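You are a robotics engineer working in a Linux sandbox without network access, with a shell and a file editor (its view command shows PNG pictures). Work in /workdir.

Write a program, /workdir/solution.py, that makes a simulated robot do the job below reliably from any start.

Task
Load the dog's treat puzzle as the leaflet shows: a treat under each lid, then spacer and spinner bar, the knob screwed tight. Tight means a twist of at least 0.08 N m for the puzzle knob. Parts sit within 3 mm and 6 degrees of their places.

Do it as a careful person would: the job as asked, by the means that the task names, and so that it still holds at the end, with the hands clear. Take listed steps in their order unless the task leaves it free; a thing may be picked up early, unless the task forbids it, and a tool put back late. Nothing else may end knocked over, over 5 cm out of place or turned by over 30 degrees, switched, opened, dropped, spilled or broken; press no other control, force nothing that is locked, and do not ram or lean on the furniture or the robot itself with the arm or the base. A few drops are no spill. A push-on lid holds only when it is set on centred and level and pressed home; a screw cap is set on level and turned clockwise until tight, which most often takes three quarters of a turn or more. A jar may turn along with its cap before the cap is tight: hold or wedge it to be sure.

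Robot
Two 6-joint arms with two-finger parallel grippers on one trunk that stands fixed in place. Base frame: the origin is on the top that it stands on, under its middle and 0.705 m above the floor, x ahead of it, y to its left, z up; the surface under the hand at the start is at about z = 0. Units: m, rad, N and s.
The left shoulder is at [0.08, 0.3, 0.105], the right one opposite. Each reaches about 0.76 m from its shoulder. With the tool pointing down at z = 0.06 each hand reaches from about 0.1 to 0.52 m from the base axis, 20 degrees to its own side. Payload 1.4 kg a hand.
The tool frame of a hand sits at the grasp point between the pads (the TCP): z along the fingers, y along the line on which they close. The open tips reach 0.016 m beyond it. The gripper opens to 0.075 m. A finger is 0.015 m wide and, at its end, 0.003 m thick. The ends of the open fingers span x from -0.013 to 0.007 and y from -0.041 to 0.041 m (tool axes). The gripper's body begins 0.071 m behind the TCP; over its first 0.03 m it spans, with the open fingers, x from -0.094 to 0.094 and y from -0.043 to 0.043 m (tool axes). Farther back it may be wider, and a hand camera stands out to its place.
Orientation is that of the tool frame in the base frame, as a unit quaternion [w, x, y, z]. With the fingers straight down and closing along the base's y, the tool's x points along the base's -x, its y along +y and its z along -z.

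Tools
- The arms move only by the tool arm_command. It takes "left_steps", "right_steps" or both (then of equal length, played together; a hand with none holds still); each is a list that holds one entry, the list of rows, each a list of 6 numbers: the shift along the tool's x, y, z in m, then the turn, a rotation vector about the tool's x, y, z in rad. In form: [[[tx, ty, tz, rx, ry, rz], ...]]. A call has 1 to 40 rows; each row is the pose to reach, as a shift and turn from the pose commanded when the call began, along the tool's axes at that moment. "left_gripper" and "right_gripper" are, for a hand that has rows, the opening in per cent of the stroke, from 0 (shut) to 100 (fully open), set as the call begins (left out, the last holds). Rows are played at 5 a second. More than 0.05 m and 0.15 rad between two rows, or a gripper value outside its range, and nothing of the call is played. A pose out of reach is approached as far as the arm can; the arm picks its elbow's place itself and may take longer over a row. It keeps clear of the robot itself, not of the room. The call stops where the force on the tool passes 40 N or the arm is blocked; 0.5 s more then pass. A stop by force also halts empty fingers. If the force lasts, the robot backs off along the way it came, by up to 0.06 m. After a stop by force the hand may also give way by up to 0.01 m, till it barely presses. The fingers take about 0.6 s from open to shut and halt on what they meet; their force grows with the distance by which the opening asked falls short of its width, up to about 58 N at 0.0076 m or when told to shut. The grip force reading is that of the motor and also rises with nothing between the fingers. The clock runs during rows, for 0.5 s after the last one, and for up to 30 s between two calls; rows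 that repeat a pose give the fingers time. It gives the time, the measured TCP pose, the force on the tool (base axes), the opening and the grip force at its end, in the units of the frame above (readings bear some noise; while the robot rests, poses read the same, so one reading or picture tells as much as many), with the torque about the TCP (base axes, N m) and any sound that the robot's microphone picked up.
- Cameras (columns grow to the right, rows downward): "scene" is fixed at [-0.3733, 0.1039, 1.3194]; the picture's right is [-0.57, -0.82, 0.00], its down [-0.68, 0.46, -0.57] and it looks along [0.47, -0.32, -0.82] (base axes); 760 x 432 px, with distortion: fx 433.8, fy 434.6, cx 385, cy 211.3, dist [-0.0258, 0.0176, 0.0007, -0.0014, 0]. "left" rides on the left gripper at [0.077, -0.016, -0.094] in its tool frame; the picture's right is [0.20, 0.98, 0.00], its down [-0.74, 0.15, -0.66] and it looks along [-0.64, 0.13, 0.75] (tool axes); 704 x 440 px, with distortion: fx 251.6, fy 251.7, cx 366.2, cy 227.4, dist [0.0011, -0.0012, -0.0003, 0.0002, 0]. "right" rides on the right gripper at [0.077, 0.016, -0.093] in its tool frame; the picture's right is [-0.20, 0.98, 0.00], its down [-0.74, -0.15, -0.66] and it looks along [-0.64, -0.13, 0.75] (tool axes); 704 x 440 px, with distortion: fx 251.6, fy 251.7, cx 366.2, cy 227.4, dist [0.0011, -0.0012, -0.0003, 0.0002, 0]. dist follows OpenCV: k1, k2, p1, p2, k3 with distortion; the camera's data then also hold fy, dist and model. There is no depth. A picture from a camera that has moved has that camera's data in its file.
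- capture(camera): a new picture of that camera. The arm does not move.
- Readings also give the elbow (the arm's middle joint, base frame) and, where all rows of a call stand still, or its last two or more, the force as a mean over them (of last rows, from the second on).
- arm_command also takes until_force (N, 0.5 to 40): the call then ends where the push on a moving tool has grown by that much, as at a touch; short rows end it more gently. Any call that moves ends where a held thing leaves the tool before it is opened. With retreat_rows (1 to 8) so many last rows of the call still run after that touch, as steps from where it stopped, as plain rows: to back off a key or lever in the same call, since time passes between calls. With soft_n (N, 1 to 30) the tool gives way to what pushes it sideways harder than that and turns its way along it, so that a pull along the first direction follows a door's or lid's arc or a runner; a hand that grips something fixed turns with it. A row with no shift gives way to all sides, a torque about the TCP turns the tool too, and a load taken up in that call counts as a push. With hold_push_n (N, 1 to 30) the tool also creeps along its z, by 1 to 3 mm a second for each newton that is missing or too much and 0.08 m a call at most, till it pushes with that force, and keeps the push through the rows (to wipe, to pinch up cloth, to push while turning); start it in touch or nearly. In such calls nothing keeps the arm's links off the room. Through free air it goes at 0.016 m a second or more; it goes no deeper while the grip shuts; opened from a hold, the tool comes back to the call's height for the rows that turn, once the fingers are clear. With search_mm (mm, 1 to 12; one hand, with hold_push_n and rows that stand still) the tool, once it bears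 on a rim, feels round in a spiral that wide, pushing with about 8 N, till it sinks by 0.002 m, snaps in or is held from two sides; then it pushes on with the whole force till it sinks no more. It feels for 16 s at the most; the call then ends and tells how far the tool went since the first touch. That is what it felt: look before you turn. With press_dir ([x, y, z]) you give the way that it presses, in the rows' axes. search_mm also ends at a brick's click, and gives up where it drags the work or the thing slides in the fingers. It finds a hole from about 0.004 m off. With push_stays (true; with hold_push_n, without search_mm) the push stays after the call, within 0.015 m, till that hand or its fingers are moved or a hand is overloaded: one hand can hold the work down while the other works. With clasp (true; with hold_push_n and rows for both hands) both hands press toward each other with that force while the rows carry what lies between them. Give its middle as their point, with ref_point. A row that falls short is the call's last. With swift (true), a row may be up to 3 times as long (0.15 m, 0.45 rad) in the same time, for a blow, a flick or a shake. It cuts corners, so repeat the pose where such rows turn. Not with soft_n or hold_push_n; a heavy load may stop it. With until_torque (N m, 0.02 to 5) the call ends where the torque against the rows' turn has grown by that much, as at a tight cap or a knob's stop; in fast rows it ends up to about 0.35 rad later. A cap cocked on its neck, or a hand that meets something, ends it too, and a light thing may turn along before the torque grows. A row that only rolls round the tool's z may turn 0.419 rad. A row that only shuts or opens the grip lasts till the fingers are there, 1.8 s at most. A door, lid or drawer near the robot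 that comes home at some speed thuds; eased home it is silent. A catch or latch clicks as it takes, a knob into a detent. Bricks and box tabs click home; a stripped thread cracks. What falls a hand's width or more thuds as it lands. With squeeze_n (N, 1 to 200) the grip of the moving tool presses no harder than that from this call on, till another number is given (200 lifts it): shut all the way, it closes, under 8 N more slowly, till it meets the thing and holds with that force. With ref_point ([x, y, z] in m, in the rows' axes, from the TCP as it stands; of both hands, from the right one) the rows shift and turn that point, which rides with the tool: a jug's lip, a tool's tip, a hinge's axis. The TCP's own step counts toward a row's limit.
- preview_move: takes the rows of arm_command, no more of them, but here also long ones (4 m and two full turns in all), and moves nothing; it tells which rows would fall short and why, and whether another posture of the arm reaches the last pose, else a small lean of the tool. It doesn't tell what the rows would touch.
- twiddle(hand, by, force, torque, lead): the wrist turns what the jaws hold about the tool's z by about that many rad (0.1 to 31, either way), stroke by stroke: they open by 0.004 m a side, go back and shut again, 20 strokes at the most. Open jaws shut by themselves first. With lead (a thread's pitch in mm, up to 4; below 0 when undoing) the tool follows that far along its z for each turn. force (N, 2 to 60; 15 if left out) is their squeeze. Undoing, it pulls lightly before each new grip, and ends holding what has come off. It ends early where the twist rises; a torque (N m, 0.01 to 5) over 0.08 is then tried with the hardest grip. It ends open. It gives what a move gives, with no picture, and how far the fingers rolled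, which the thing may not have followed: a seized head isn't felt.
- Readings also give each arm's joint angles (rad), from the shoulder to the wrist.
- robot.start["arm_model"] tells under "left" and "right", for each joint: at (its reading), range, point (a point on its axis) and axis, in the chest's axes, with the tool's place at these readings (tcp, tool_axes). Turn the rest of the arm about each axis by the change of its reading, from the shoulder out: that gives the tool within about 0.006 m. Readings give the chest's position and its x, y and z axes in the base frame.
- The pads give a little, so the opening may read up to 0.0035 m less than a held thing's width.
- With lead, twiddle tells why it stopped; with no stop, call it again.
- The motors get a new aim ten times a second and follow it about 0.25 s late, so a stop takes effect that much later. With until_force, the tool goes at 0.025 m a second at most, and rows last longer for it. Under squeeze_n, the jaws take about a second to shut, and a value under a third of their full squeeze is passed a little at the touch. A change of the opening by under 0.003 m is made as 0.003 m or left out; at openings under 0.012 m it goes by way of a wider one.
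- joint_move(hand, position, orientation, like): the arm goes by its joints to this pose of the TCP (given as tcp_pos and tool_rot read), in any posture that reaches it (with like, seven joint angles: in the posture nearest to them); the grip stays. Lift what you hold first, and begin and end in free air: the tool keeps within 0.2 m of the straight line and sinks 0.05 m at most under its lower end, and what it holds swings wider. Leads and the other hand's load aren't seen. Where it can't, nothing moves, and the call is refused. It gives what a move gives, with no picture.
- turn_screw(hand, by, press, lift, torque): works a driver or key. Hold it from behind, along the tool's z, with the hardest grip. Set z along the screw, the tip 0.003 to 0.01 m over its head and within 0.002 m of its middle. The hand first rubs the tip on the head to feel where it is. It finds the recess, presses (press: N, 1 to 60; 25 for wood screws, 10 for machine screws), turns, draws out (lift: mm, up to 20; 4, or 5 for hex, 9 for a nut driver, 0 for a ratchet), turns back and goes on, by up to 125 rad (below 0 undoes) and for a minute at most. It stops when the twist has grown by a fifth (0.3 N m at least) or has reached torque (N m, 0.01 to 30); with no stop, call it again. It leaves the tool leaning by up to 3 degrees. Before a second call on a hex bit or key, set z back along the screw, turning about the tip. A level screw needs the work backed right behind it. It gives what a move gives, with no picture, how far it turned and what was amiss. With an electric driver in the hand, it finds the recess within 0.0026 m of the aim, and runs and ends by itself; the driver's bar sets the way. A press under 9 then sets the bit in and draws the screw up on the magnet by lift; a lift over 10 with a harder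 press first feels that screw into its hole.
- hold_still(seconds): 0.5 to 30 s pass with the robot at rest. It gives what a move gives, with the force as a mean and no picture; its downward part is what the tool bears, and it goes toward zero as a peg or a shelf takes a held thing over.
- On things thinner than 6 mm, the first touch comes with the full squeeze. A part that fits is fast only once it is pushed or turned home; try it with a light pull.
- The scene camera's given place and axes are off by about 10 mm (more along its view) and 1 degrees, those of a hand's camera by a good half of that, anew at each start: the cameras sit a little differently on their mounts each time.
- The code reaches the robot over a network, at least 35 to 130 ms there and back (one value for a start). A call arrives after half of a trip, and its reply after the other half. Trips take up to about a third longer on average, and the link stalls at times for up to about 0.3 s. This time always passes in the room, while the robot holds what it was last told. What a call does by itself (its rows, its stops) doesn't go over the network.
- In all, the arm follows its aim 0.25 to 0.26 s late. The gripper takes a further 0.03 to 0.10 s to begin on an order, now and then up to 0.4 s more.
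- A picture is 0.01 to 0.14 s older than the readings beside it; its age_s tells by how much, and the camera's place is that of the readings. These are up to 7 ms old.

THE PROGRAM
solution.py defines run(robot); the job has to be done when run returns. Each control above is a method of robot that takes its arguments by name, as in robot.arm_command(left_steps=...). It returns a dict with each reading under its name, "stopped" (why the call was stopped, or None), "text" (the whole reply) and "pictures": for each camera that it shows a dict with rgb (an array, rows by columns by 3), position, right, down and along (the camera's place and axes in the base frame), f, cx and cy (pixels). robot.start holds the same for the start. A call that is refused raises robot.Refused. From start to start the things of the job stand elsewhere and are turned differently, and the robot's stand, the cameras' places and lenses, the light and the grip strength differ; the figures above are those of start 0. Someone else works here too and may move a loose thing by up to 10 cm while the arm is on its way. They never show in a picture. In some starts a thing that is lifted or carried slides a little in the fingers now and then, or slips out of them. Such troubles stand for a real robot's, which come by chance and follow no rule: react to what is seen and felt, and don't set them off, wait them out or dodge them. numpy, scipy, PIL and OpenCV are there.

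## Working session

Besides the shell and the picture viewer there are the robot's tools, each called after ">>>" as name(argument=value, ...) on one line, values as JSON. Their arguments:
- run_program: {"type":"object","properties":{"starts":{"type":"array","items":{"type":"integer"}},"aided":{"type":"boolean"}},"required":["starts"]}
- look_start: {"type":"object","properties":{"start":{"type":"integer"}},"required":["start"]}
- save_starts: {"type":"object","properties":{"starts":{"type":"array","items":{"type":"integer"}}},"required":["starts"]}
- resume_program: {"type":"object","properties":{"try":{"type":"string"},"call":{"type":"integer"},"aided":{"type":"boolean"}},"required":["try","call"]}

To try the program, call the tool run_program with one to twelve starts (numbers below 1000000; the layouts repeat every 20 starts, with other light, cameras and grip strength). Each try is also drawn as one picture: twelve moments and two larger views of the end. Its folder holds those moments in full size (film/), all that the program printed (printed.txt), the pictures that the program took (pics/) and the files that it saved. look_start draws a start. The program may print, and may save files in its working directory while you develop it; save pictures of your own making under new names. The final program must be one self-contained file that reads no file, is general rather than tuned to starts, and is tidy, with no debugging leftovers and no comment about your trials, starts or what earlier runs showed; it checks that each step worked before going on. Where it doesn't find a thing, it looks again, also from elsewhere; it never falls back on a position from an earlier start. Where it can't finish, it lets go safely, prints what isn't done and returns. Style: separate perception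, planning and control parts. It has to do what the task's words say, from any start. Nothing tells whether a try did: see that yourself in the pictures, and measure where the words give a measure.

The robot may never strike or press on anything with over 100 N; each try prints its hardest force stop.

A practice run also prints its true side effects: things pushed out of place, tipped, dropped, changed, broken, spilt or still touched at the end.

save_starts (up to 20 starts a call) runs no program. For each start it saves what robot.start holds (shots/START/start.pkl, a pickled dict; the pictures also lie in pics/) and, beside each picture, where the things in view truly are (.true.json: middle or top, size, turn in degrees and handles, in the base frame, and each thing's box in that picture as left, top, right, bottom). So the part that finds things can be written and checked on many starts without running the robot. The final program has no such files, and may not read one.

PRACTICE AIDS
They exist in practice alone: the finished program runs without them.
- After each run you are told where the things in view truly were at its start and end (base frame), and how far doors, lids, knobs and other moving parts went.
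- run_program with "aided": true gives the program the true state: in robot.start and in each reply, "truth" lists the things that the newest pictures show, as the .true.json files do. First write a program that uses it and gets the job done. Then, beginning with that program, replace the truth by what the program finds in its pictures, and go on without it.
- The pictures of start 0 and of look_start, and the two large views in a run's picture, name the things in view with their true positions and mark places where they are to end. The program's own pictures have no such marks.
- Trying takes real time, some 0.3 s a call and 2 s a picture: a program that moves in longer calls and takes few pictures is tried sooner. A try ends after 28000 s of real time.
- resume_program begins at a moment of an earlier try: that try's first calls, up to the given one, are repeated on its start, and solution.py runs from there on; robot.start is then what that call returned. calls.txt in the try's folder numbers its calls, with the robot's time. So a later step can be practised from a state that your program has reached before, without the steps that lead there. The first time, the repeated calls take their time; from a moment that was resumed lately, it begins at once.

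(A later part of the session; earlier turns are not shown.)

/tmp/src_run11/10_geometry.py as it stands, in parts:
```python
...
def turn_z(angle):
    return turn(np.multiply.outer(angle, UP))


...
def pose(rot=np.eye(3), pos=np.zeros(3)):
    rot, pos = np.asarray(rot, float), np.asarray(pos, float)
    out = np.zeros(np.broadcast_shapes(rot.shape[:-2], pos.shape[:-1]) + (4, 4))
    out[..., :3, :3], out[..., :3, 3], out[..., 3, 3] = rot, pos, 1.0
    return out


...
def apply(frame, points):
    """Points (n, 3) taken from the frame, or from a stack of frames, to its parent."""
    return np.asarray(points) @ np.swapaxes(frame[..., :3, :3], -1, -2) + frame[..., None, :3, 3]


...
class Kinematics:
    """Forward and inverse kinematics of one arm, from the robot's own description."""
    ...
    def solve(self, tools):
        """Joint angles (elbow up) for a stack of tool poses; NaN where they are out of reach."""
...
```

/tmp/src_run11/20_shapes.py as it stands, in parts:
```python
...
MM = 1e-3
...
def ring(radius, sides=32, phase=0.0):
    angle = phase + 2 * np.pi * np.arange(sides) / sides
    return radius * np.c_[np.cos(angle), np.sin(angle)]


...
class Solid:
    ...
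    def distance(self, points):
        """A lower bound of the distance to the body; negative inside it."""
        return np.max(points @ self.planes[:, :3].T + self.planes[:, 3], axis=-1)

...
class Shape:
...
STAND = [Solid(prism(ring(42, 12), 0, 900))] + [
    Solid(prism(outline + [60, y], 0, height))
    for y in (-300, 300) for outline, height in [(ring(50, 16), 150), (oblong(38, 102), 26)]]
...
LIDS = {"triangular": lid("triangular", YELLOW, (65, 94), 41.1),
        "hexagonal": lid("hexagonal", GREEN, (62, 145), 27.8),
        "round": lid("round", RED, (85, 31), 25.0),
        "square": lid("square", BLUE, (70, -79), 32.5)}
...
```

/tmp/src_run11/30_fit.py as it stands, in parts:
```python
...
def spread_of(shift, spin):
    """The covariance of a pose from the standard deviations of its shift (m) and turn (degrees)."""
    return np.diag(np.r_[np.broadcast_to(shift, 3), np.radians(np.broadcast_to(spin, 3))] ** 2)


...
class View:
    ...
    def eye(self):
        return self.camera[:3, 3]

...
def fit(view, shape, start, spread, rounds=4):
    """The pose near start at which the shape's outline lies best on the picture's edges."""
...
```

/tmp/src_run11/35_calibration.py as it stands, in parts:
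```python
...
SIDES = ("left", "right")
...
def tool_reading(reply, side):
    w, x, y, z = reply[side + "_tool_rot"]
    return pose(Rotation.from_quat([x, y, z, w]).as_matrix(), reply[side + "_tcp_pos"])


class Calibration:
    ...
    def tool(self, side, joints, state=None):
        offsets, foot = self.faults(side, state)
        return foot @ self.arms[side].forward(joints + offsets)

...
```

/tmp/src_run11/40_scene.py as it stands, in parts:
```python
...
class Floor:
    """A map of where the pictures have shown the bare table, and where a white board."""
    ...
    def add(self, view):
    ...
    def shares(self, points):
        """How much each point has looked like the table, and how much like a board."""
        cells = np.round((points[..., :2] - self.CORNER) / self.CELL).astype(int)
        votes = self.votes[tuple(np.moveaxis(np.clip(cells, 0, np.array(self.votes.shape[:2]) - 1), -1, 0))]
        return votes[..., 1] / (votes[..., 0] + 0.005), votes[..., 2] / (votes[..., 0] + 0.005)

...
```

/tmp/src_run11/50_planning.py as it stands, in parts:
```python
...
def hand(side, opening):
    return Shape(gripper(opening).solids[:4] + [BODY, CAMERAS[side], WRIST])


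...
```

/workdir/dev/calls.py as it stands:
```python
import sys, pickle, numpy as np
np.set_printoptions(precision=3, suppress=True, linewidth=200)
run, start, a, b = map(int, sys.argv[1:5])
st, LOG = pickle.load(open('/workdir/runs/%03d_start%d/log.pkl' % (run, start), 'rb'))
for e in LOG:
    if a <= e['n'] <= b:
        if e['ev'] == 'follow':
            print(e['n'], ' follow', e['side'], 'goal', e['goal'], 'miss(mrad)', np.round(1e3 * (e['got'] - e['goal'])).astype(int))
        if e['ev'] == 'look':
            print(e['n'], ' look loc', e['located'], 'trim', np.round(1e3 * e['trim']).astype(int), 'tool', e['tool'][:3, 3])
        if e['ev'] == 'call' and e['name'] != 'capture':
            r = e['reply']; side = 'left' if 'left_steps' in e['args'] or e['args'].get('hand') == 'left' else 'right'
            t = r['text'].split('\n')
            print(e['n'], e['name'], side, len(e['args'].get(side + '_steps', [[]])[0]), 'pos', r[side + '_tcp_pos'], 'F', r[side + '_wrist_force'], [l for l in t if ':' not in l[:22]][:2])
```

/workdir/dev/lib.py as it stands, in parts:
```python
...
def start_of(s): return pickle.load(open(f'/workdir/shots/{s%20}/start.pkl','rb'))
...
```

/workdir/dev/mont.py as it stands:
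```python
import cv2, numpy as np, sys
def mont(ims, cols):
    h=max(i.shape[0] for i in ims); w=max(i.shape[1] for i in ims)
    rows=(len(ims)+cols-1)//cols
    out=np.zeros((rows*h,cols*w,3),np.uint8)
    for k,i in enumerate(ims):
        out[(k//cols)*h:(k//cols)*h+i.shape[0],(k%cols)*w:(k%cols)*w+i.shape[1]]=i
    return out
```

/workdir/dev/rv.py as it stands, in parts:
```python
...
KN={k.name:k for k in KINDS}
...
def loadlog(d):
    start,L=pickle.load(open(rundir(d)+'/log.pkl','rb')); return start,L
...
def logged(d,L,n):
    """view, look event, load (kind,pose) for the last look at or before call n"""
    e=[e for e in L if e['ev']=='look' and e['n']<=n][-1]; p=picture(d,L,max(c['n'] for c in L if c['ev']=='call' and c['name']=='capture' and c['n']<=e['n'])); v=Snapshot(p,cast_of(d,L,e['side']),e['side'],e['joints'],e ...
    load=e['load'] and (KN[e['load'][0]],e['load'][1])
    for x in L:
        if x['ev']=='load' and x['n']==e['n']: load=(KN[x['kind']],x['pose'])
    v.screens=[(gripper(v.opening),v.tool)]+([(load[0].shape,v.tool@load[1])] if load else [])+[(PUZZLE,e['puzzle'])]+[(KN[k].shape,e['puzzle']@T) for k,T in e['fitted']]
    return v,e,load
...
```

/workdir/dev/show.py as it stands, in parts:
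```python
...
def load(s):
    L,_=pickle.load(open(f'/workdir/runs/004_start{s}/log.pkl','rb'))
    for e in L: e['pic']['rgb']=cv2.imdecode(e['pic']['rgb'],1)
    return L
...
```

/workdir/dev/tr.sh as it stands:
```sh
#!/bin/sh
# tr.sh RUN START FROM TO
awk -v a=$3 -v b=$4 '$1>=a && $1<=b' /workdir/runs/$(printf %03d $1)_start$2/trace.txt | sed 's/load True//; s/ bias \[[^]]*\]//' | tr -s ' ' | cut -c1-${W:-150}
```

```bash
cd /workdir && ls exp dev; grep -l preview exp/* dev/*.py 2>/dev/null; grep -h -c preview runs/*/calls.txt | sort | uniq -c; cat src/35_calibration.py | sed -n 1,123p
```

```text
dev:
an1.py
an10.py
an11.py
an12.py
an13.py
an14.py
an15.py
an16.py
an17.py
an18.py
an2.py
an3.py
an4.py
an5.py
an6.py
an7.py
an8.py
an9.py
ba.py
ba6.py
ba7.py
ba8.py
bas.py
build.sh
cal4.py
calls.py
crops.py
det4.py
det6.py
ex1.py
ex2.py
ex3.py
ex4.py
fake.py
geo.py
kin.py
layouts.json
lib.py
mont.py
obs.pkl
obs5.pkl
pecks.py
plan20.py
resume.py
rv.py
show.py
src_v0
sv4.py
tr.sh

exp:
e1.py
e2.py
dev/ex2.py
dev/ex3.py
dev/ex4.py
dev/fake.py
     36 0
      1 184
      3 2
      1 34


# ----------------------------------------------------------------------------
# Perception: calibrating the arms on the puzzle and the cameras on the fingers
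# ----------------------------------------------------------------------------

SIDES = ("left", "right")
VIEW_DOUBT = spread_of(0.5 * MM, 0.15)      # what no calibration tells about a camera's pose


def tool_reading(reply, side):
    w, x, y, z = reply[side + "_tool_rot"]
    return pose(Rotation.from_quat([x, y, z, w]).as_matrix(), reply[side + "_tcp_pos"])


class Calibration:
    """A Kalman filter over each arm's joint offsets, foot and camera seat, and the puzzle's pose."""

    ARM = {"left": np.arange(0, 18), "right": np.arange(18, 36)}
    SEAT = {side: slots[12:] for side, slots in ARM.items()}
    PUZZLE = np.arange(36, 42)

    def __init__(self, start):
        self.arms = {side: Kinematics(start, side) for side in SIDES}
        self.homes = {side: np.r_[0.0, self.arms[side].solve(tool_reading(start, side))[1:]] for side in SIDES}
        self.seats = {side: inverse(tool_reading(start, side)) @ camera_of(start["pictures"][side]) for side in SIDES}
        arm = np.r_[np.radians([0.8, 0.8, 0.8, 2.5, 2.5, 3.0]) ** 2,
                    np.diag(spread_of(2.5 * MM, [0.4, 0.4, 0.01])), np.diag(spread_of(5 * MM, 0.5))]
        self.state, self.spread = np.zeros(42), np.diag(np.r_[arm, arm, np.zeros(6)])
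        self.origin = None

    @property
    def puzzle(self):
        return nudged(self.origin, self.state[self.PUZZLE])

    def faults(self, side, state=None):
        """The arm's joint offsets, and the displacement that brings its tool back home in spite of them."""
        offsets, foot, _ = (self.state if state is None else state)[self.ARM[side]].reshape(3, 6)
        read, true = self.arms[side].forward([self.homes[side], self.homes[side] + offsets])[:, :3, 3]
        return offsets, nudged(pose(pos=read), foot) @ pose(pos=-true)

    def tool(self, side, joints, state=None):
        offsets, foot = self.faults(side, state)
        return foot @ self.arms[side].forward(joints + offsets)

    def joints(self, side, tools):
        """The joint readings at which the tool truly has these poses."""
        offsets, foot = self.faults(side)
        return self.arms[side].solve(inverse(foot) @ tools) - offsets

    def seat(self, side, state=None):
        state = self.state if state is None else state
        return nudged(self.seats[side], state[self.SEAT[side]])

    def camera(self, side, joints, state=None):
        return self.tool(side, joints, state) @ self.seat(side, state)

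    def joints_behind(self, side, picture):
        """The joint readings that go with a picture."""
        return self.arms[side].solve(camera_of(picture) @ inverse(self.seats[side]))

    def place_puzzle(self, frame):
        """Forget where the puzzle stood; it is now somewhere near this pose."""
        self.origin = pose(turn_z(yaw_of(frame)), np.r_[frame[:2, 3], PUZZLE_HEIGHT])
        self.state[self.PUZZLE] = self.spread[self.PUZZLE] = self.spread[:, self.PUZZLE] = 0.0
        self.spread[np.ix_(self.PUZZLE, self.PUZZLE)] = spread_of([0.04, 0.04, 0.001], [0.1, 0.1, 10.0])

    def loosen_puzzle(self, shift, spin):
        """Allow for the puzzle having been pushed a little."""
        self.spread[np.ix_(self.PUZZLE, self.PUZZLE)] += spread_of([shift, shift, 0.0], [0.0, 0.0, spin])

    def linearise(self, seen, slots, state):
        """How the pose seen(state) moves with these entries of the state."""
        slope, middle = np.zeros((6, len(state))), seen(state)
        for slot in slots:
            slope[:, slot] = step_between(middle, seen(state + 1e-5 * (np.arange(len(state)) == slot))) / 1e-5
        return slope

    def doubt(self, side, joints, frame):
        """How far a thing at this pose may seem displaced through the faults of the arm's calibration."""
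        camera, seat = self.camera(side, joints), self.SEAT[side]
        slope = self.linearise(lambda state: camera @ inverse(self.camera(side, joints, state)) @ frame,
                               self.ARM[side], self.state)
        return slope @ self.spread @ slope.T + slope[:, seat] @ VIEW_DOUBT @ slope[:, seat].T

    def learn(self, side, seen, slots, measure):
        """Update the state from measure(expected pose, its covariance), which gives a Match or None.

        Returns the likeliest pose of the target in that picture, or None."""
        state, seat = self.state, self.SEAT[side]
        slope = self.linearise(seen, slots, state)
        noise = slope[:, seat] @ VIEW_DOUBT @ slope[:, seat].T
        expected = slope @ self.spread @ slope.T + noise
        match = measure(seen(state), expected)
        if match is None:
            return None
        surprise = blend(seen(state), expected, match)[2]
        if surprise > 25.0:     # something has been pushed; the calibration is not to blame
            noise = noise + expected * surprise / 6
        likeliest = blend(seen(state), slope @ self.spread @ slope.T + noise, match)[0]
        self.surprise = surprise
        for _ in range(3):
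            slope = self.linearise(seen, slots, state)
            expected = slope @ self.spread @ slope.T + noise
            gain = self.spread @ slope.T @ np.linalg.solve(np.eye(6) + match.information @ expected, match.information)
            state = self.state + gain @ (step_between(seen(state), match.pose) + slope @ (state - self.state))
        spread = self.spread - gain @ slope @ self.spread
        self.state, self.spread = state, (spread + spread.T) / 2
        return likeliest

    def learn_seat(self, side, joints, measure):
        camera = self.camera(side, joints)
        self.learn(side, lambda state: camera @ inverse(self.seat(side, state)), self.SEAT[side], measure)

    def learn_arm(self, side, joints, measure):
        """Learn from a sight of the puzzle. Returns where the camera then truly stood, or None."""
        camera = self.camera(side, joints)

        def seen(state):
            return camera @ inverse(self.camera(side, joints, state)) @ nudged(self.origin, state[self.PUZZLE])

        puzzle = self.learn(side, seen, np.r_[self.ARM[side], self.PUZZLE], measure)
        return None if puzzle is None else self.puzzle @ inverse(puzzle) @ camera
```

```bash
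cd /workdir && grep -c preview runs/*/calls.txt | grep -v ':0'; cat dev/ex4.py | head -70; grep -n "preview" dev/fake.py
```

```text
runs/003_start1/calls.txt:2
runs/003_start2/calls.txt:2
runs/003_start7/calls.txt:2
runs/004_start0/calls.txt:34
runs/005_start0/calls.txt:184

import pickle,re
def m2q(R):
    q=Rotation.from_matrix(R).as_quat(); return [float(q[3]),float(q[0]),float(q[1]),float(q[2])]
def run(robot):
    out=[]
    for side in ['right','left']:
        k=Kinematics(robot.start,side); sg=1 if side=='left' else -1
        def at(az,r,z,tilt,roll,sl=0):
            Z=turn_z(np.radians(az)*sg); return pose(Z@turn([np.radians(sl),0,0])@turn([0,-np.radians(tilt),0])@turn_z(np.radians(roll))@DOWN,k.base+Z@[r,0,z])
        cmd=at(0,.22,.14,2,0); robot.joint_move(hand=side,position=cmd[:3,3].tolist(),orientation=m2q(cmd[:3,:3]))
        def pv(Ts,op):
            D=inverse(cmd)@np.array(Ts); t=robot.preview_move(**{side+'_steps':[np.c_[D[:,:3,3],rotvec_of(D[:,:3,:3])].tolist()]})['text']
            out.append(dict(side=side,T=np.array(Ts),text=t,op=op))
        for op in ([100,40] if side=='right' else [40]):
            robot.arm_command(**{side+'_steps':[[[0]*6]*3],side+'_gripper':op})
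            for az in ([-10] if op==100 or side=='left' else [-10,-35]):
              for tilt in ([0] if op==100 else [0,-12,-24] if side=='right' else [-12]):
                for roll in range(-105,106,15):
                    pv([at(az,r,.014,tilt,roll) for r in np.arange(.19,.04,-.004)],op)
        if side=='right':
            for z in [.04,.06,.08,.1]:
                for roll in [-45,0,45,90]: pv([at(-10,r,z,0,roll) for r in np.arange(.19,.04,-.004)],op)
        else:
            for r in [.2,.225,.26,.3]:
              for tilt in [0,20,35]:
                for roll in [0,30,60,90]: pv([at(az,r,.025,tilt,roll) for az in np.arange(-55,-114,-1.5)],op)
    pickle.dump(out,open('log.pkl','wb')); print(' '*1500)
97:    def preview_move(s,**a): s.tick(); r=s.reply(); r['text']='every row is in reach'; return r
```

```bash
cd /workdir && cat > /tmp/a.py <<'E'
import pickle
L=pickle.load(open('runs/005_start0/log.pkl','rb'))
for e in L[0:200:30]: print(e['side'],e['op'],len(e['T']),e['text'][:600].replace('\n',' | '));print()
E
python /tmp/a.py; grep -l "005_start0" dev/*.py
```

```text
right 100 38 right hand would fall short: row 16, 17, 18, 19, 20, 21, 22, 23, 24, 25, 26, 27, 28, 29, 30, 31, 32, 33, 34, 35, 36, 37, 38 (row 16: the arm would meet the robot's body; short by 0.004 m and 0.0 rad; no clear posture reaches the last pose from here)

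right 40 38 right hand would fall short: row 25, 26, 27, 28, 29, 30, 31, 32, 33, 34, 35, 36, 37, 38 (row 25: the arm would meet the robot's body; short by 0.004 m and 0.0 rad; no clear posture reaches the last pose from here)

right 40 38 right hand would fall short: row 21, 22, 23, 24, 25, 26, 27, 28, 29, 30, 31, 32, 33, 34, 35, 36, 37, 38 (row 21: the arm would meet the robot's body; short by 0.005 m and 0.0 rad; no clear posture reaches the last pose from here)

right 40 38 right hand would fall short: row 29, 30, 31, 32, 33, 34, 35, 36, 37, 38 (row 29: the arm would meet the robot's body; short by 0.006 m and 0.0 rad; no clear posture reaches the last pose from here)

right 40 38 right hand would fall short: row 27, 28, 29, 30, 31, 32, 33, 34, 35, 36, 37, 38 (row 27: the arm would meet the robot's body; short by 0.004 m and 0.0 rad; no clear posture reaches the last pose from here)

left 40 40 left hand would fall short: row 30, 31, 32, 33, 34, 35, 36, 37, 38, 39, 40 (row 30: the arm would meet the robot's body; short by 0.007 m and 0.035 rad; no clear posture reaches the last pose from here; it does with the tool turned by [-0.419, -0.314, 0.0] rad about the base axes)

left 40 40 left hand would fall short: row 22, 23, 24, 25, 26, 27, 28, 29, 30, 31, 32, 33, 34, 35, 36, 37, 38, 39, 40 (row 22: the arm would meet the robot's body; short by 0.005 m and 0.017 rad; no clear posture reaches the last pose from here)

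dev/an7.py
```

```bash
cd /workdir && cat > /tmp/a.py <<'E'
import sys,re; sys.path.insert(0,'/workdir/dev')
from lib import *
st=start_of(0); K={s:Kinematics(st,s) for s in SIDES}
def clear(side,T,op):
    sh=hand(side,round(op,3)); out=[]
    for s in sh.solids:
        sk=Shape([s]).skin; margin=np.clip(-sk[:,2]/10,0,6*MM)
        P=apply(T,sk); out.append([ (S.distance(P)-margin).min() for S in STAND])
    out=np.array(out); i,j=np.unravel_index(out.argmin(),out.shape)
    return 1e3*out.min(),['bl','bl','bk','bk','body','cam','wrist'][i],['pole','foot','rail','foot','rail'][j]
for f in sorted(glob.glob('/workdir/runs/0[01][0-9]_start*/log.pkl')):
    if int(f.split('/')[-2][:3])<8: continue
    try: _,L=pickle.load(open(f,'rb'))
    except Exception: continue
    last=None
    for e in L:
        if e.get('ev')=='call' and "robot's body" in e['reply']['text']:
            side='left' if 'left_steps' in e['args'] else 'right'; T=tool_reading(e['reply'],side); op=e['reply'][side+'_gripper_width']
            print(f.split('/')[-2],e['n'],side,np.round(K[side].solve(T),2),'op %.0f'%(op*1e3),'%.0f %s %s'%clear(side,T,op))
L=pickle.load(open('runs/005_start0/log.pkl','rb'))
rows=[]
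for e in L:
    m=re.search(r"row (\d+): the arm would meet",e['text'])
    if m:
        T=e['T'][int(m.group(1))-1]; rows.append((clear(e['side'],T,e['op']*0.00075),e['op'],K[e['side']].solve(T),T[2,3]))
from collections import defaultdict
D=defaultdict(list)
for c,op,q,z in rows: D[(c[1],c[2],op)].append(round(c[0]))
for k,v in D.items(): print(k,sorted(v))
E
python /tmp/a.py
```

```text
011_start41 122 left [ 1.12 -0.54  2.67  0.26  1.39 -0.08] op 17 8 cam rail
011_start41 124 left [ 1.04 -0.76  2.6   0.57  1.34 -0.13] op 35 3 cam foot
011_start41 126 left [ 1.04 -0.76  2.6   0.57  1.34 -0.14] op 75 3 cam foot
011_start41 128 left [ 1.03 -0.76  2.6   0.57  1.34 -0.14] op 75 3 cam foot
011_start47 39 right [ 0.67 -0.44  2.55  1.06  1.44  0.96] op 37 4 bl rail
011_start47 41 right [ 0.67 -0.44  2.55  1.06  1.44  0.96] op 37 4 bl rail
011_start47 42 right [ 0.67 -0.44  2.55  1.06  1.44  0.96] op 37 4 bl rail
011_start47 50 right [ 1.13 -0.59  2.5   1.21  1.32 -1.71] op 37 13 bl rail
011_start47 52 right [ 1.13 -0.58  2.49  1.23  1.32 -1.7 ] op 37 15 bl rail
011_start47 53 right [ 1.12 -0.57  2.46  1.27  1.32 -1.7 ] op 37 18 bl rail
011_start47 224 left [-0.56 -0.96  2.55  1.22  1.59  1.43] op 36 5 body foot
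011_start47 226 left [-0.57 -0.95  2.54  1.22  1.58  1.42] op 36 6 body foot
011_start47 227 left [-0.57 -0.94  2.53  1.24  1.58  1.42] op 36 4 body foot
011_start53 36 right [ 0.44 -0.53  2.36  1.32  1.53 -0.97] op 37 13 body foot
011_start58 39 right [-0.17 -0.45  2.42  1.29  1.53  0.41] op 37 2 cam foot
011_start58 41 right [-0.18 -0.45  2.42  1.3   1.54  0.4 ] op 37 0 cam foot
011_start58 42 right [-0.17 -0.46  2.4   1.32  1.54  0.41] op 37 1 cam foot
('bk', 'foot', 100) [2, 3, 6, 6, 8, 10, 10]
('body', 'foot', 100) [4]
('cam', 'foot', 100) [-11, -9, -7, -2, -1, 2, 5]
('body', 'foot', 40) [-10, -7, -6, -6, -6, -5, -5, -5, -5, -5, -5, -5, -5, -4, -4, -3, -3, -2, -2, -2, -2, -2, -2, -2, -2, -2, -2, -2, -2, -2, -2, -2, -2, -2, -1, -1, -1, -1, -1, -1, -1, -1, 0, 0, 0, 1, 1, 2, 2, 2, 2, 2, 4, 9, 14]
('cam', 'foot', 40) [-22, -22, -19, -19, -19, -18, -16, -16, -16, -16, -15, -15, -15, -15, -15, -15, -15, -14, -14, -14, -12, -12, -11, -11, -11, -11, -11, -11, -10, -10, -9, -9, -9, -9, -9, -9, -9, -8, -8, -8, -7, -7, -6, -6, -6, -5, -5, -3, -3, -2, -2, -1, -1, 4, 5, 5, 6, 15]
('bl', 'foot', 40) [-9, -9]
('bl', 'rail', 40) [11, 15, 15, 17, 18]
('bk', 'foot', 40) [-4, 1, 1]
('body', 'pole', 40) [-35, -31, -30, -29, -26, -25, -25, -23, -23, -21, -19, -18, -18, -18, -17, -17, -17, -16, -15, -13, -9, -5, 2, 3]
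('cam', 'rail', 40) [-7, 15]
('cam', 'pole', 40) [-45, -45, -44, -40, -36, -32, -25, -20, -16, 4]
```

```bash
cd /workdir && dev/tr.sh 11 53 205 226; sed -n 1,30p dev/rv.py; python dev/calls.py 11 53 211 219 | cut -c1-150
```

```text
205 294s measured triangular lid sup 0.76 share 1.00 [0.1 -0.3 2.0] [-0.2 -0.7 0.3] err [6.7 10.7 0.9] yaw [-29.9] tilt 1/0
205 294s in place triangular lid True
205 294s == TASK advance square lid
205 294s look_at [46.4 455.0 26.2] 0.17
207 298s plan ('left', -0.2, 'lean', '[0.0]', '') [44.6 460.5 26.2] ev 0.70 err [0.6 4.5 8.2] yaw [0.4] tilt 0/0
209 301s plan ('left', -0.7, 'lean', '[0.0]', '') [44.5 461.1 26.3] ev 0.73 err [0.5 5.1 8.3] yaw [0.5] tilt 0/0
214 308s grip w 16.8 f 23.3
216 310s loc False hand [2.2 0.1 16.7] puz [-225.7 367.7 34.9] tilt [0.7] w 17.0 err [0.2 4.7 5.8] yaw [-0.4] tilt 1/0
218 318s loc 4 hand [3.3 -0.3 16.3] puz [-50.9 -59.5 32.4] tilt [2.2] w 17.0 err [0.3 3.9 1.9] yaw [0.2] tilt 2/3
220 320s loc 5 hand [3.3 -0.4 16.1] puz [-48.5 -61.0 20.5] tilt [0.1] w 17.0 err [-0.6 4.2 2.0] yaw [0.1] tilt 0/1
222 322s loc 4 hand [3.2 -0.2 16.3] puz [-51.0 -62.2 20.2] tilt [0.4] w 17.0 err [-0.3 3.9 1.7] yaw [0.3] tilt 0/1
224 324s loc 2 hand [3.4 -0.3 16.0] puz [-48.8 -62.7 21.1] tilt [0.3] w 17.0 err [-0.1 4.3 2.7] yaw [-0.0] tilt 0/0
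226 326s loc 0 hand [3.4 -0.2 16.1] puz [-51.2 -62.0 21.9] tilt [0.1] w 17.0 err [-0.5 4.0 2.5] yaw [0.3] tilt 0/0
"""view logged looks: rv.py RUNDIR n1 n2 ... [-z zoom]"""
from lib import *
import os
KN={k.name:k for k in KINDS}
def rundir(d):
    return d if d.startswith('/') else glob.glob('/workdir/runs/%s'%(d if 'start' in d else '%03d_start%s'%(int(d.split(':')[0]),d.split(':')[1])))[0]
def loadlog(d):
    start,L=pickle.load(open(rundir(d)+'/log.pkl','rb')); return start,L
def picture(d,L,n):
    c=[e for e in L if e['ev']=='call' and e['n']==n][0]; side=c['args']['camera']; p=dict(c['reply']['pictures'][side])
    k=sum(e['ev']=='call' and e['name']=='capture' and e['n']<n for e in L); f=picfiles(rundir(d))[k]; assert side in f
    p['rgb']=np.ascontiguousarray(cv2.imread(f)[...,::-1]); return p
@lru_cache(None)
def picfiles(d): return sorted([f for f in glob.glob(d+'/pics/*.png') if '/000_' not in f],key=lambda f:int(f.split('/')[-1].split('_')[0]))
CAST={}
def cast_of(d,L,side):
    if (rundir(d),side) not in CAST:
        CAST[rundir(d),side]=colour_cast([View(picture(d,L,c['n']),None) for c in [c for c in L if c['ev']=='call' and c['name']=='capture' and c['args']['camera']==side][:6]])
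    return CAST[rundir(d),side]
def logged(d,L,n):
    """view, look event, load (kind,pose) for the last look at or before call n"""
    e=[e for e in L if e['ev']=='look' and e['n']<=n][-1]; p=picture(d,L,max(c['n'] for c in L if c['ev']=='call' and c['name']=='capture' and c['n']<=e['n'])); v=Snapshot(p,cast_of(d,L,e['side']),e['side'],e['joints'],e['opening'],None); v.camera,v.tool,v.rgb=e['camera'],e['tool'],p['rgb']
    load=e['load'] and (KN[e['load'][0]],e['load'][1])
    for x in L:
        if x['ev']=='load' and x['n']==e['n']: load=(KN[x['kind']],x['pose'])
    v.screens=[(gripper(v.opening),v.tool)]+([(load[0].shape,v.tool@load[1])] if load else [])+[(PUZZLE,e['puzzle'])]+[(KN[k].shape,e['puzzle']@T) for k,T in e['fitted']]
    return v,e,load
if __name__=='__main__':
    a=sys.argv[1:]; z=1; raw='-r' in a; a=[x for x in a if x!='-r']
    if '-z' in a: i=a.index('-z'); z=float(a[i+1]); del a[i:i+2]
211  look loc False trim [0 0 0 0 0 0] tool [0.044 0.459 0.039]
212 arm_command left 3 pos [0.0381, 0.4544, 0.0379] F [0.5, -2.6, -1.2] ["left joints allow a turn about the tool's z of: [1.222, -0.524]"]
212  follow left goal [-1.489 -0.275  2.414  1.01   1.599 -0.742] miss(mrad) [-3  1  4  0  1  0]
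213 arm_command left 3 pos [0.0394, 0.4569, 0.0393] F [0.0, -0.4, 0.0] ["left joints allow a turn about the tool's z of: [1.222, -0.524]"]
213  follow left goal [-1.489 -0.275  2.414  1.01   1.599 -0.742] miss(mrad) [ 5  1 -3  0  1  1]
214 arm_command left 2 pos [0.0393, 0.457, 0.0393] F [0.4, -0.4, -0.7] ["left joints allow a turn about the tool's z of: [1.222, -0.524]"]
215 arm_command left 6 pos [0.04, 0.4568, 0.0876] F [0.4, -1.9, -1.8] ["left joints allow a turn about the tool's z of: [1.222, -3.142]"]
215  follow left goal [-1.481 -0.32   2.239  1.227  1.6   -0.737] miss(mrad) [ -1  -1   8 -10   0   0]
216  look loc False trim [0 0 0 0 0 0] tool [0.046 0.462 0.089]
217 arm_command left 33 pos [0.2202, 0.0253, 0.0885] F [2.3, -3.2, 0.2] ["left joints allow a turn about the tool's z of: [2.094, -2.094]"]
217  follow left goal [ 1.047  0.353  1.556  1.227  1.577 -0.037] miss(mrad) [-4 -6  3  2 -8 -1]
218  look loc True trim [-1 -1  0  0  2 -2] tool [0.219 0.03  0.085]
219 arm_command left 7 pos [0.222, 0.0242, 0.0765] F [-0.5, 2.4, -0.1] ["left joints allow a turn about the tool's z of: [2.094, -2.094]"]
219  follow left goal [ 1.041  0.324  1.631  1.143  1.567 -0.013] miss(mrad) [-5  3 -3  4  1  0]
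```

```bash
cd /workdir && python dev/rv.py 11:53 207 209 211 216 -r
```

```text
(no output)
```

View /workdir/view/a.png

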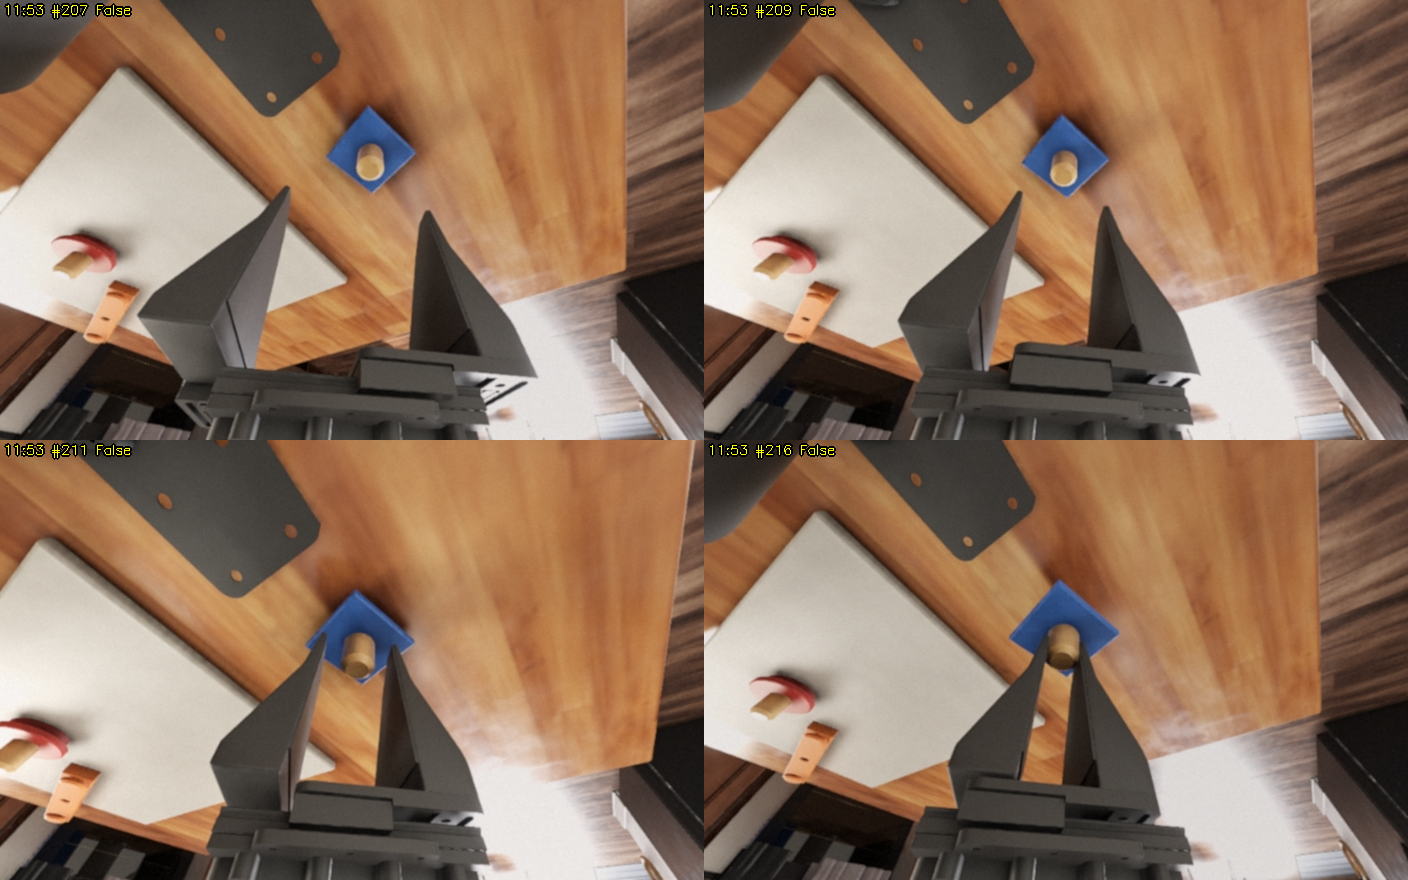

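```bash
cd /workdir && cat > /tmp/a.py <<'E'
import sys; sys.path.insert(0,'/workdir/dev')
from rv import *
st,L=loadlog('11:53'); k=LIDS['square']; F=Floor()
for n in (207,209,211):
    v,e,_=logged('11:53',L,n); F.add(v)
    m=fit(v,k.shape,pose(turn_z(0.0),[0.0446,0.4605,0.022]),spread_of(4*MM,6.0))
    tr=[t for t in e['truth'] if t['name']=='square lid'][0]
    m=fit(v,k.shape,pose(turn_z(np.radians(tr['yaw'])),[0.0446,0.4605,0.022]),spread_of(4*MM,6.0))
    print(n,m.support,m.pose[:3,3]*1e3,np.sqrt(np.diag(np.linalg.inv(m.information+1e-6*np.eye(6))))[:3]*1e3,tr['centre'],[s.mean() for s in F.shares(m.pose[:2,3]+ring(k.width+8*MM,16))], [s.mean() for s in F.shares(m.pose[:2,3]+ring(45*MM,16))])
# all runs: sighting error in z at the last look before each grip
import re
for f in sorted(glob.glob('/workdir/runs/011_*/trace.txt')):
    T=open(f).read().split('\n'); out=[]
    for i,l in enumerate(T):
        if 'plan (' in l and i+1<len(T) and 'grip' in T[i+1]:
            m=re.search(r'err \[(\S+) (\S+) (\S+)\]',l)
            if m: out.append(m.group(3))
    print(f.split('/')[-2],' '.join(out))
E
python /tmp/a.py; sed -n 1,217p src/30_fit.py | grep -n "def \|class " 
```

```text
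207 0.7324525034956338 [ 44.76 460.71  24.25] [0.26 0.39 1.06] [0.044, 0.456, 0.018] [np.float64(0.34472257015884006), np.float64(0.12316354810088628)] [np.float64(0.9860860444558718), np.float64(0.0)]
209 0.7325791231381032 [ 44.72 461.34  24.33] [0.31 0.4  1.07] [0.044, 0.456, 0.018] [np.float64(0.28123137495145556), np.float64(0.07527493425829804)] [np.float64(0.9913931360868256), np.float64(0.0)]
211 0.636030645091843 [ 45.18 461.05  22.83] [0.26 0.33 0.62] [0.044, 0.456, 0.018] [np.float64(0.3757125495933645), np.float64(0.03440659697514433)] [np.float64(0.9825404655985105), np.float64(0.0)]
011_start40 -0.1 0.1 0.1 -0.0 1.7 -0.2 3.7 -0.3 -0.8 0.1 -1.9 -1.9 0.2
011_start41 -0.2 -0.0 0.0 0.0 1.9 -0.4 0.1 0.4 -0.8 -0.1 -0.3 -2.2 1.3 0.0
011_start42 -0.2 -0.1 -8.6 0.4 -0.3 0.2 -0.1 -0.7 0.6 -8.5 -1.9 -8.5
011_start43 -0.0 -1.0 -0.0 0.2 1.7 -0.4 5.1 -0.6 -0.5 -0.3 -1.9 -1.9 -2.0 0.4 -5.3
011_start44 -0.1 -0.1 0.0 0.1 0.1 0.2 -0.5 -0.8 -0.1 -2.0 0.5 0.1
011_start45 -0.0 0.4 0.1 0.5 0.2 0.2 6.8 -0.6 0.1 -2.2 -1.7 0.6 -0.6
011_start46 0.1 0.1 0.3 -0.5 -0.3 -0.5 -0.0 1.5 -0.7 0.0 -2.0 -1.9 0.6 -0.6
011_start47 0.1 -0.3 -0.3 0.2 2.0 -0.5 0.2 2.6 -0.7 -0.4 -1.8 -0.3
011_start50 -0.1 0.2 0.0 -0.2 -0.3 -0.2 0.2 -0.5 -0.2 -0.6 -0.4 -1.8 6.6 -0.3
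011_start53 -0.1 0.0 0.2 -0.7 7.3 0.0 8.3 -0.3 -0.8 0.1 -10.7 0.1 -0.5
011_start54 -0.1 0.2 -0.8 0.2 -0.4 10.7 -0.3 -0.7 0.1 -2.0 -2.2 -0.1
011_start58 -1.1 0.4 -0.2 -0.1 -0.6 0.2 -0.3 -0.8 0.1 -1.9 0.1
11:def spread_of(shift, spin):
16:def turned_spread(rot, spread):
21:def camera_of(picture):
26:def colour_cast(views):
38:class View:
41:    def __init__(self, picture, camera, cast=np.ones(3)):
51:    def tones(self):
61:    def eye(self):
64:    def project(self, points):
72:    def colours(self, pixels):
77:    def frames(self, pixels, border=4):
80:    def open_pixels(self, own=None):
92:    def shows(self, points, own=None):
104:class Contour:
107:    def __init__(self, view, shape, frame):
133:    def sample(self, eye, widest, closest):
146:    def edges(self, view, reach):
166:class Match:
174:def blend(frame, spread, match):
181:def fit(view, shape, start, spread, rounds=4):
196:        def pulls(steps, width):
199:        def worth(steps, width):
```

```bash
cd /workdir && cat > /tmp/a.py <<'E'
import sys,re; sys.path.insert(0,'/workdir/dev')
from rv import *
NAMES = {'treat': 'dog treat', 'spacer': 'wooden spacer', 'knob': 'puzzle knob'}
for s in (40,41,42,43,44,45,46,47,50,53,54,58):
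    d='11:%d'%s; st,L=loadlog(d); out=[]
    looks=[e for e in L if e['ev']=='look']
    for a,b in zip(looks,looks[1:]):
        if not a['load'] and b['load']:
            k=KN[b['load'][0]]; v,e,_=logged(d,L,a['n'])
            c=[t for t in e['truth'] if t['name']==NAMES.get(k.name,k.name)]
            if not c: continue
            t=min(c,key=lambda t:np.linalg.norm(np.array(t['centre'])-v.tool[:3,3]))
            m=fit(v,k.shape,v.tool@b['load'][1],spread_of(4*MM,6.0))
            out.append('%s%s %.1f'%(k.name[:3],'*' if e['located'] else '',1e3*(m.pose[2,3]-t['centre'][2])))
    print(s,' | '.join(out))
E
python /tmp/a.py
```

```text
40 tre 0.6 | tre -0.4 | tre 0.1 | tre 0.2 | hex 2.3 | hex* 1.8 | tri 10.7 | squ* 0.7 | rou* -1.1 | spa* -0.9 | spi -3.5 | spi* -1.9 | kno 4.3
41 tre -1.6 | tre -0.9 | tre -1.0 | tre -1.4 | hex 1.3 | hex* 0.3 | tri 2.8 | squ -0.1 | rou -1.3 | spa 0.5 | spa -0.5 | spi -3.8 | kno 1.5 | kno 0.7
42 tre -3.7 | tre -4.0 | tre -5.3 | tre -2.9 | hex 1.8 | tri 3.3 | squ 3.1 | rou -0.7 | spa -1.8 | spa -1.4 | spi -0.4 | kno -1.0
43 tre 0.2 | tre -0.5 | tre -0.7 | tre* 1.3 | hex 2.0 | hex* 0.2 | tri 7.3 | squ 0.2 | rou -0.1 | spa 0.0 | spi 1.1 | spi -2.1 | spi* -1.7 | kno 4.6 | kno* 5.9
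44 tre -1.2 | tre -0.9 | tre -1.2 | tre 0.6 | hex 1.8 | tri* 2.8 | squ 0.5 | rou* -1.3 | spa -0.5 | spi -1.9 | kno 0.4 | kno 0.5
45 tre 1.8 | tre* 0.3 | tre 1.0 | tre 3.6 | hex 4.8 | tri 3.8 | squ 6.5 | rou 1.4 | spa 1.4 | spi -4.1 | spi 1.8 | kno 4.5 | kno -1.1
46 tre 1.1 | tre 1.6 | tre 1.3 | tre -0.7 | hex 0.1 | hex -0.7 | tri 2.7 | squ 1.8 | rou -0.2 | spa 1.5 | spi 1.1 | spi -0.4 | kno 5.3 | kno -1.1
47 tre 1.3 | tre -3.2 | tre -2.9 | tre* 0.3 | hex 2.8 | hex -0.5 | tri 2.5 | squ 4.2 | rou -0.7 | spa -1.7 | spi -1.8 | kno -0.1
50 tre -1.2 | tre 1.0 | tre -2.4 | tre 0.6 | hex 1.8 | hex* 1.6 | tri 2.8 | squ 1.6 | squ 3.7 | rou* -0.2 | spa -0.9 | spi 0.5 | kno 2.5 | kno 0.9
53 tre -0.4 | tre -2.4 | tre* -0.4 | tre 2.0 | hex 4.2 | tri 3.4 | squ 4.8 | squ* 0.7 | rou -0.8 | spa 3.4 | spi -6.4 | kno 2.7 | kno* -1.9
54 tre -0.3 | tre* -0.3 | tre -1.7 | tre* 1.3 | hex 0.7 | tri 3.8 | squ 1.4 | rou* -0.9 | spa -1.7 | spi -1.0 | spi -2.2 | kno -0.1
58 tre 0.6 | tre 0.1 | tre -1.6 | tre 0.1 | hex -0.6 | tri* 1.9 | squ 2.2 | rou -1.8 | spa* 0.2 | spi -0.1 | kno 0.8
```

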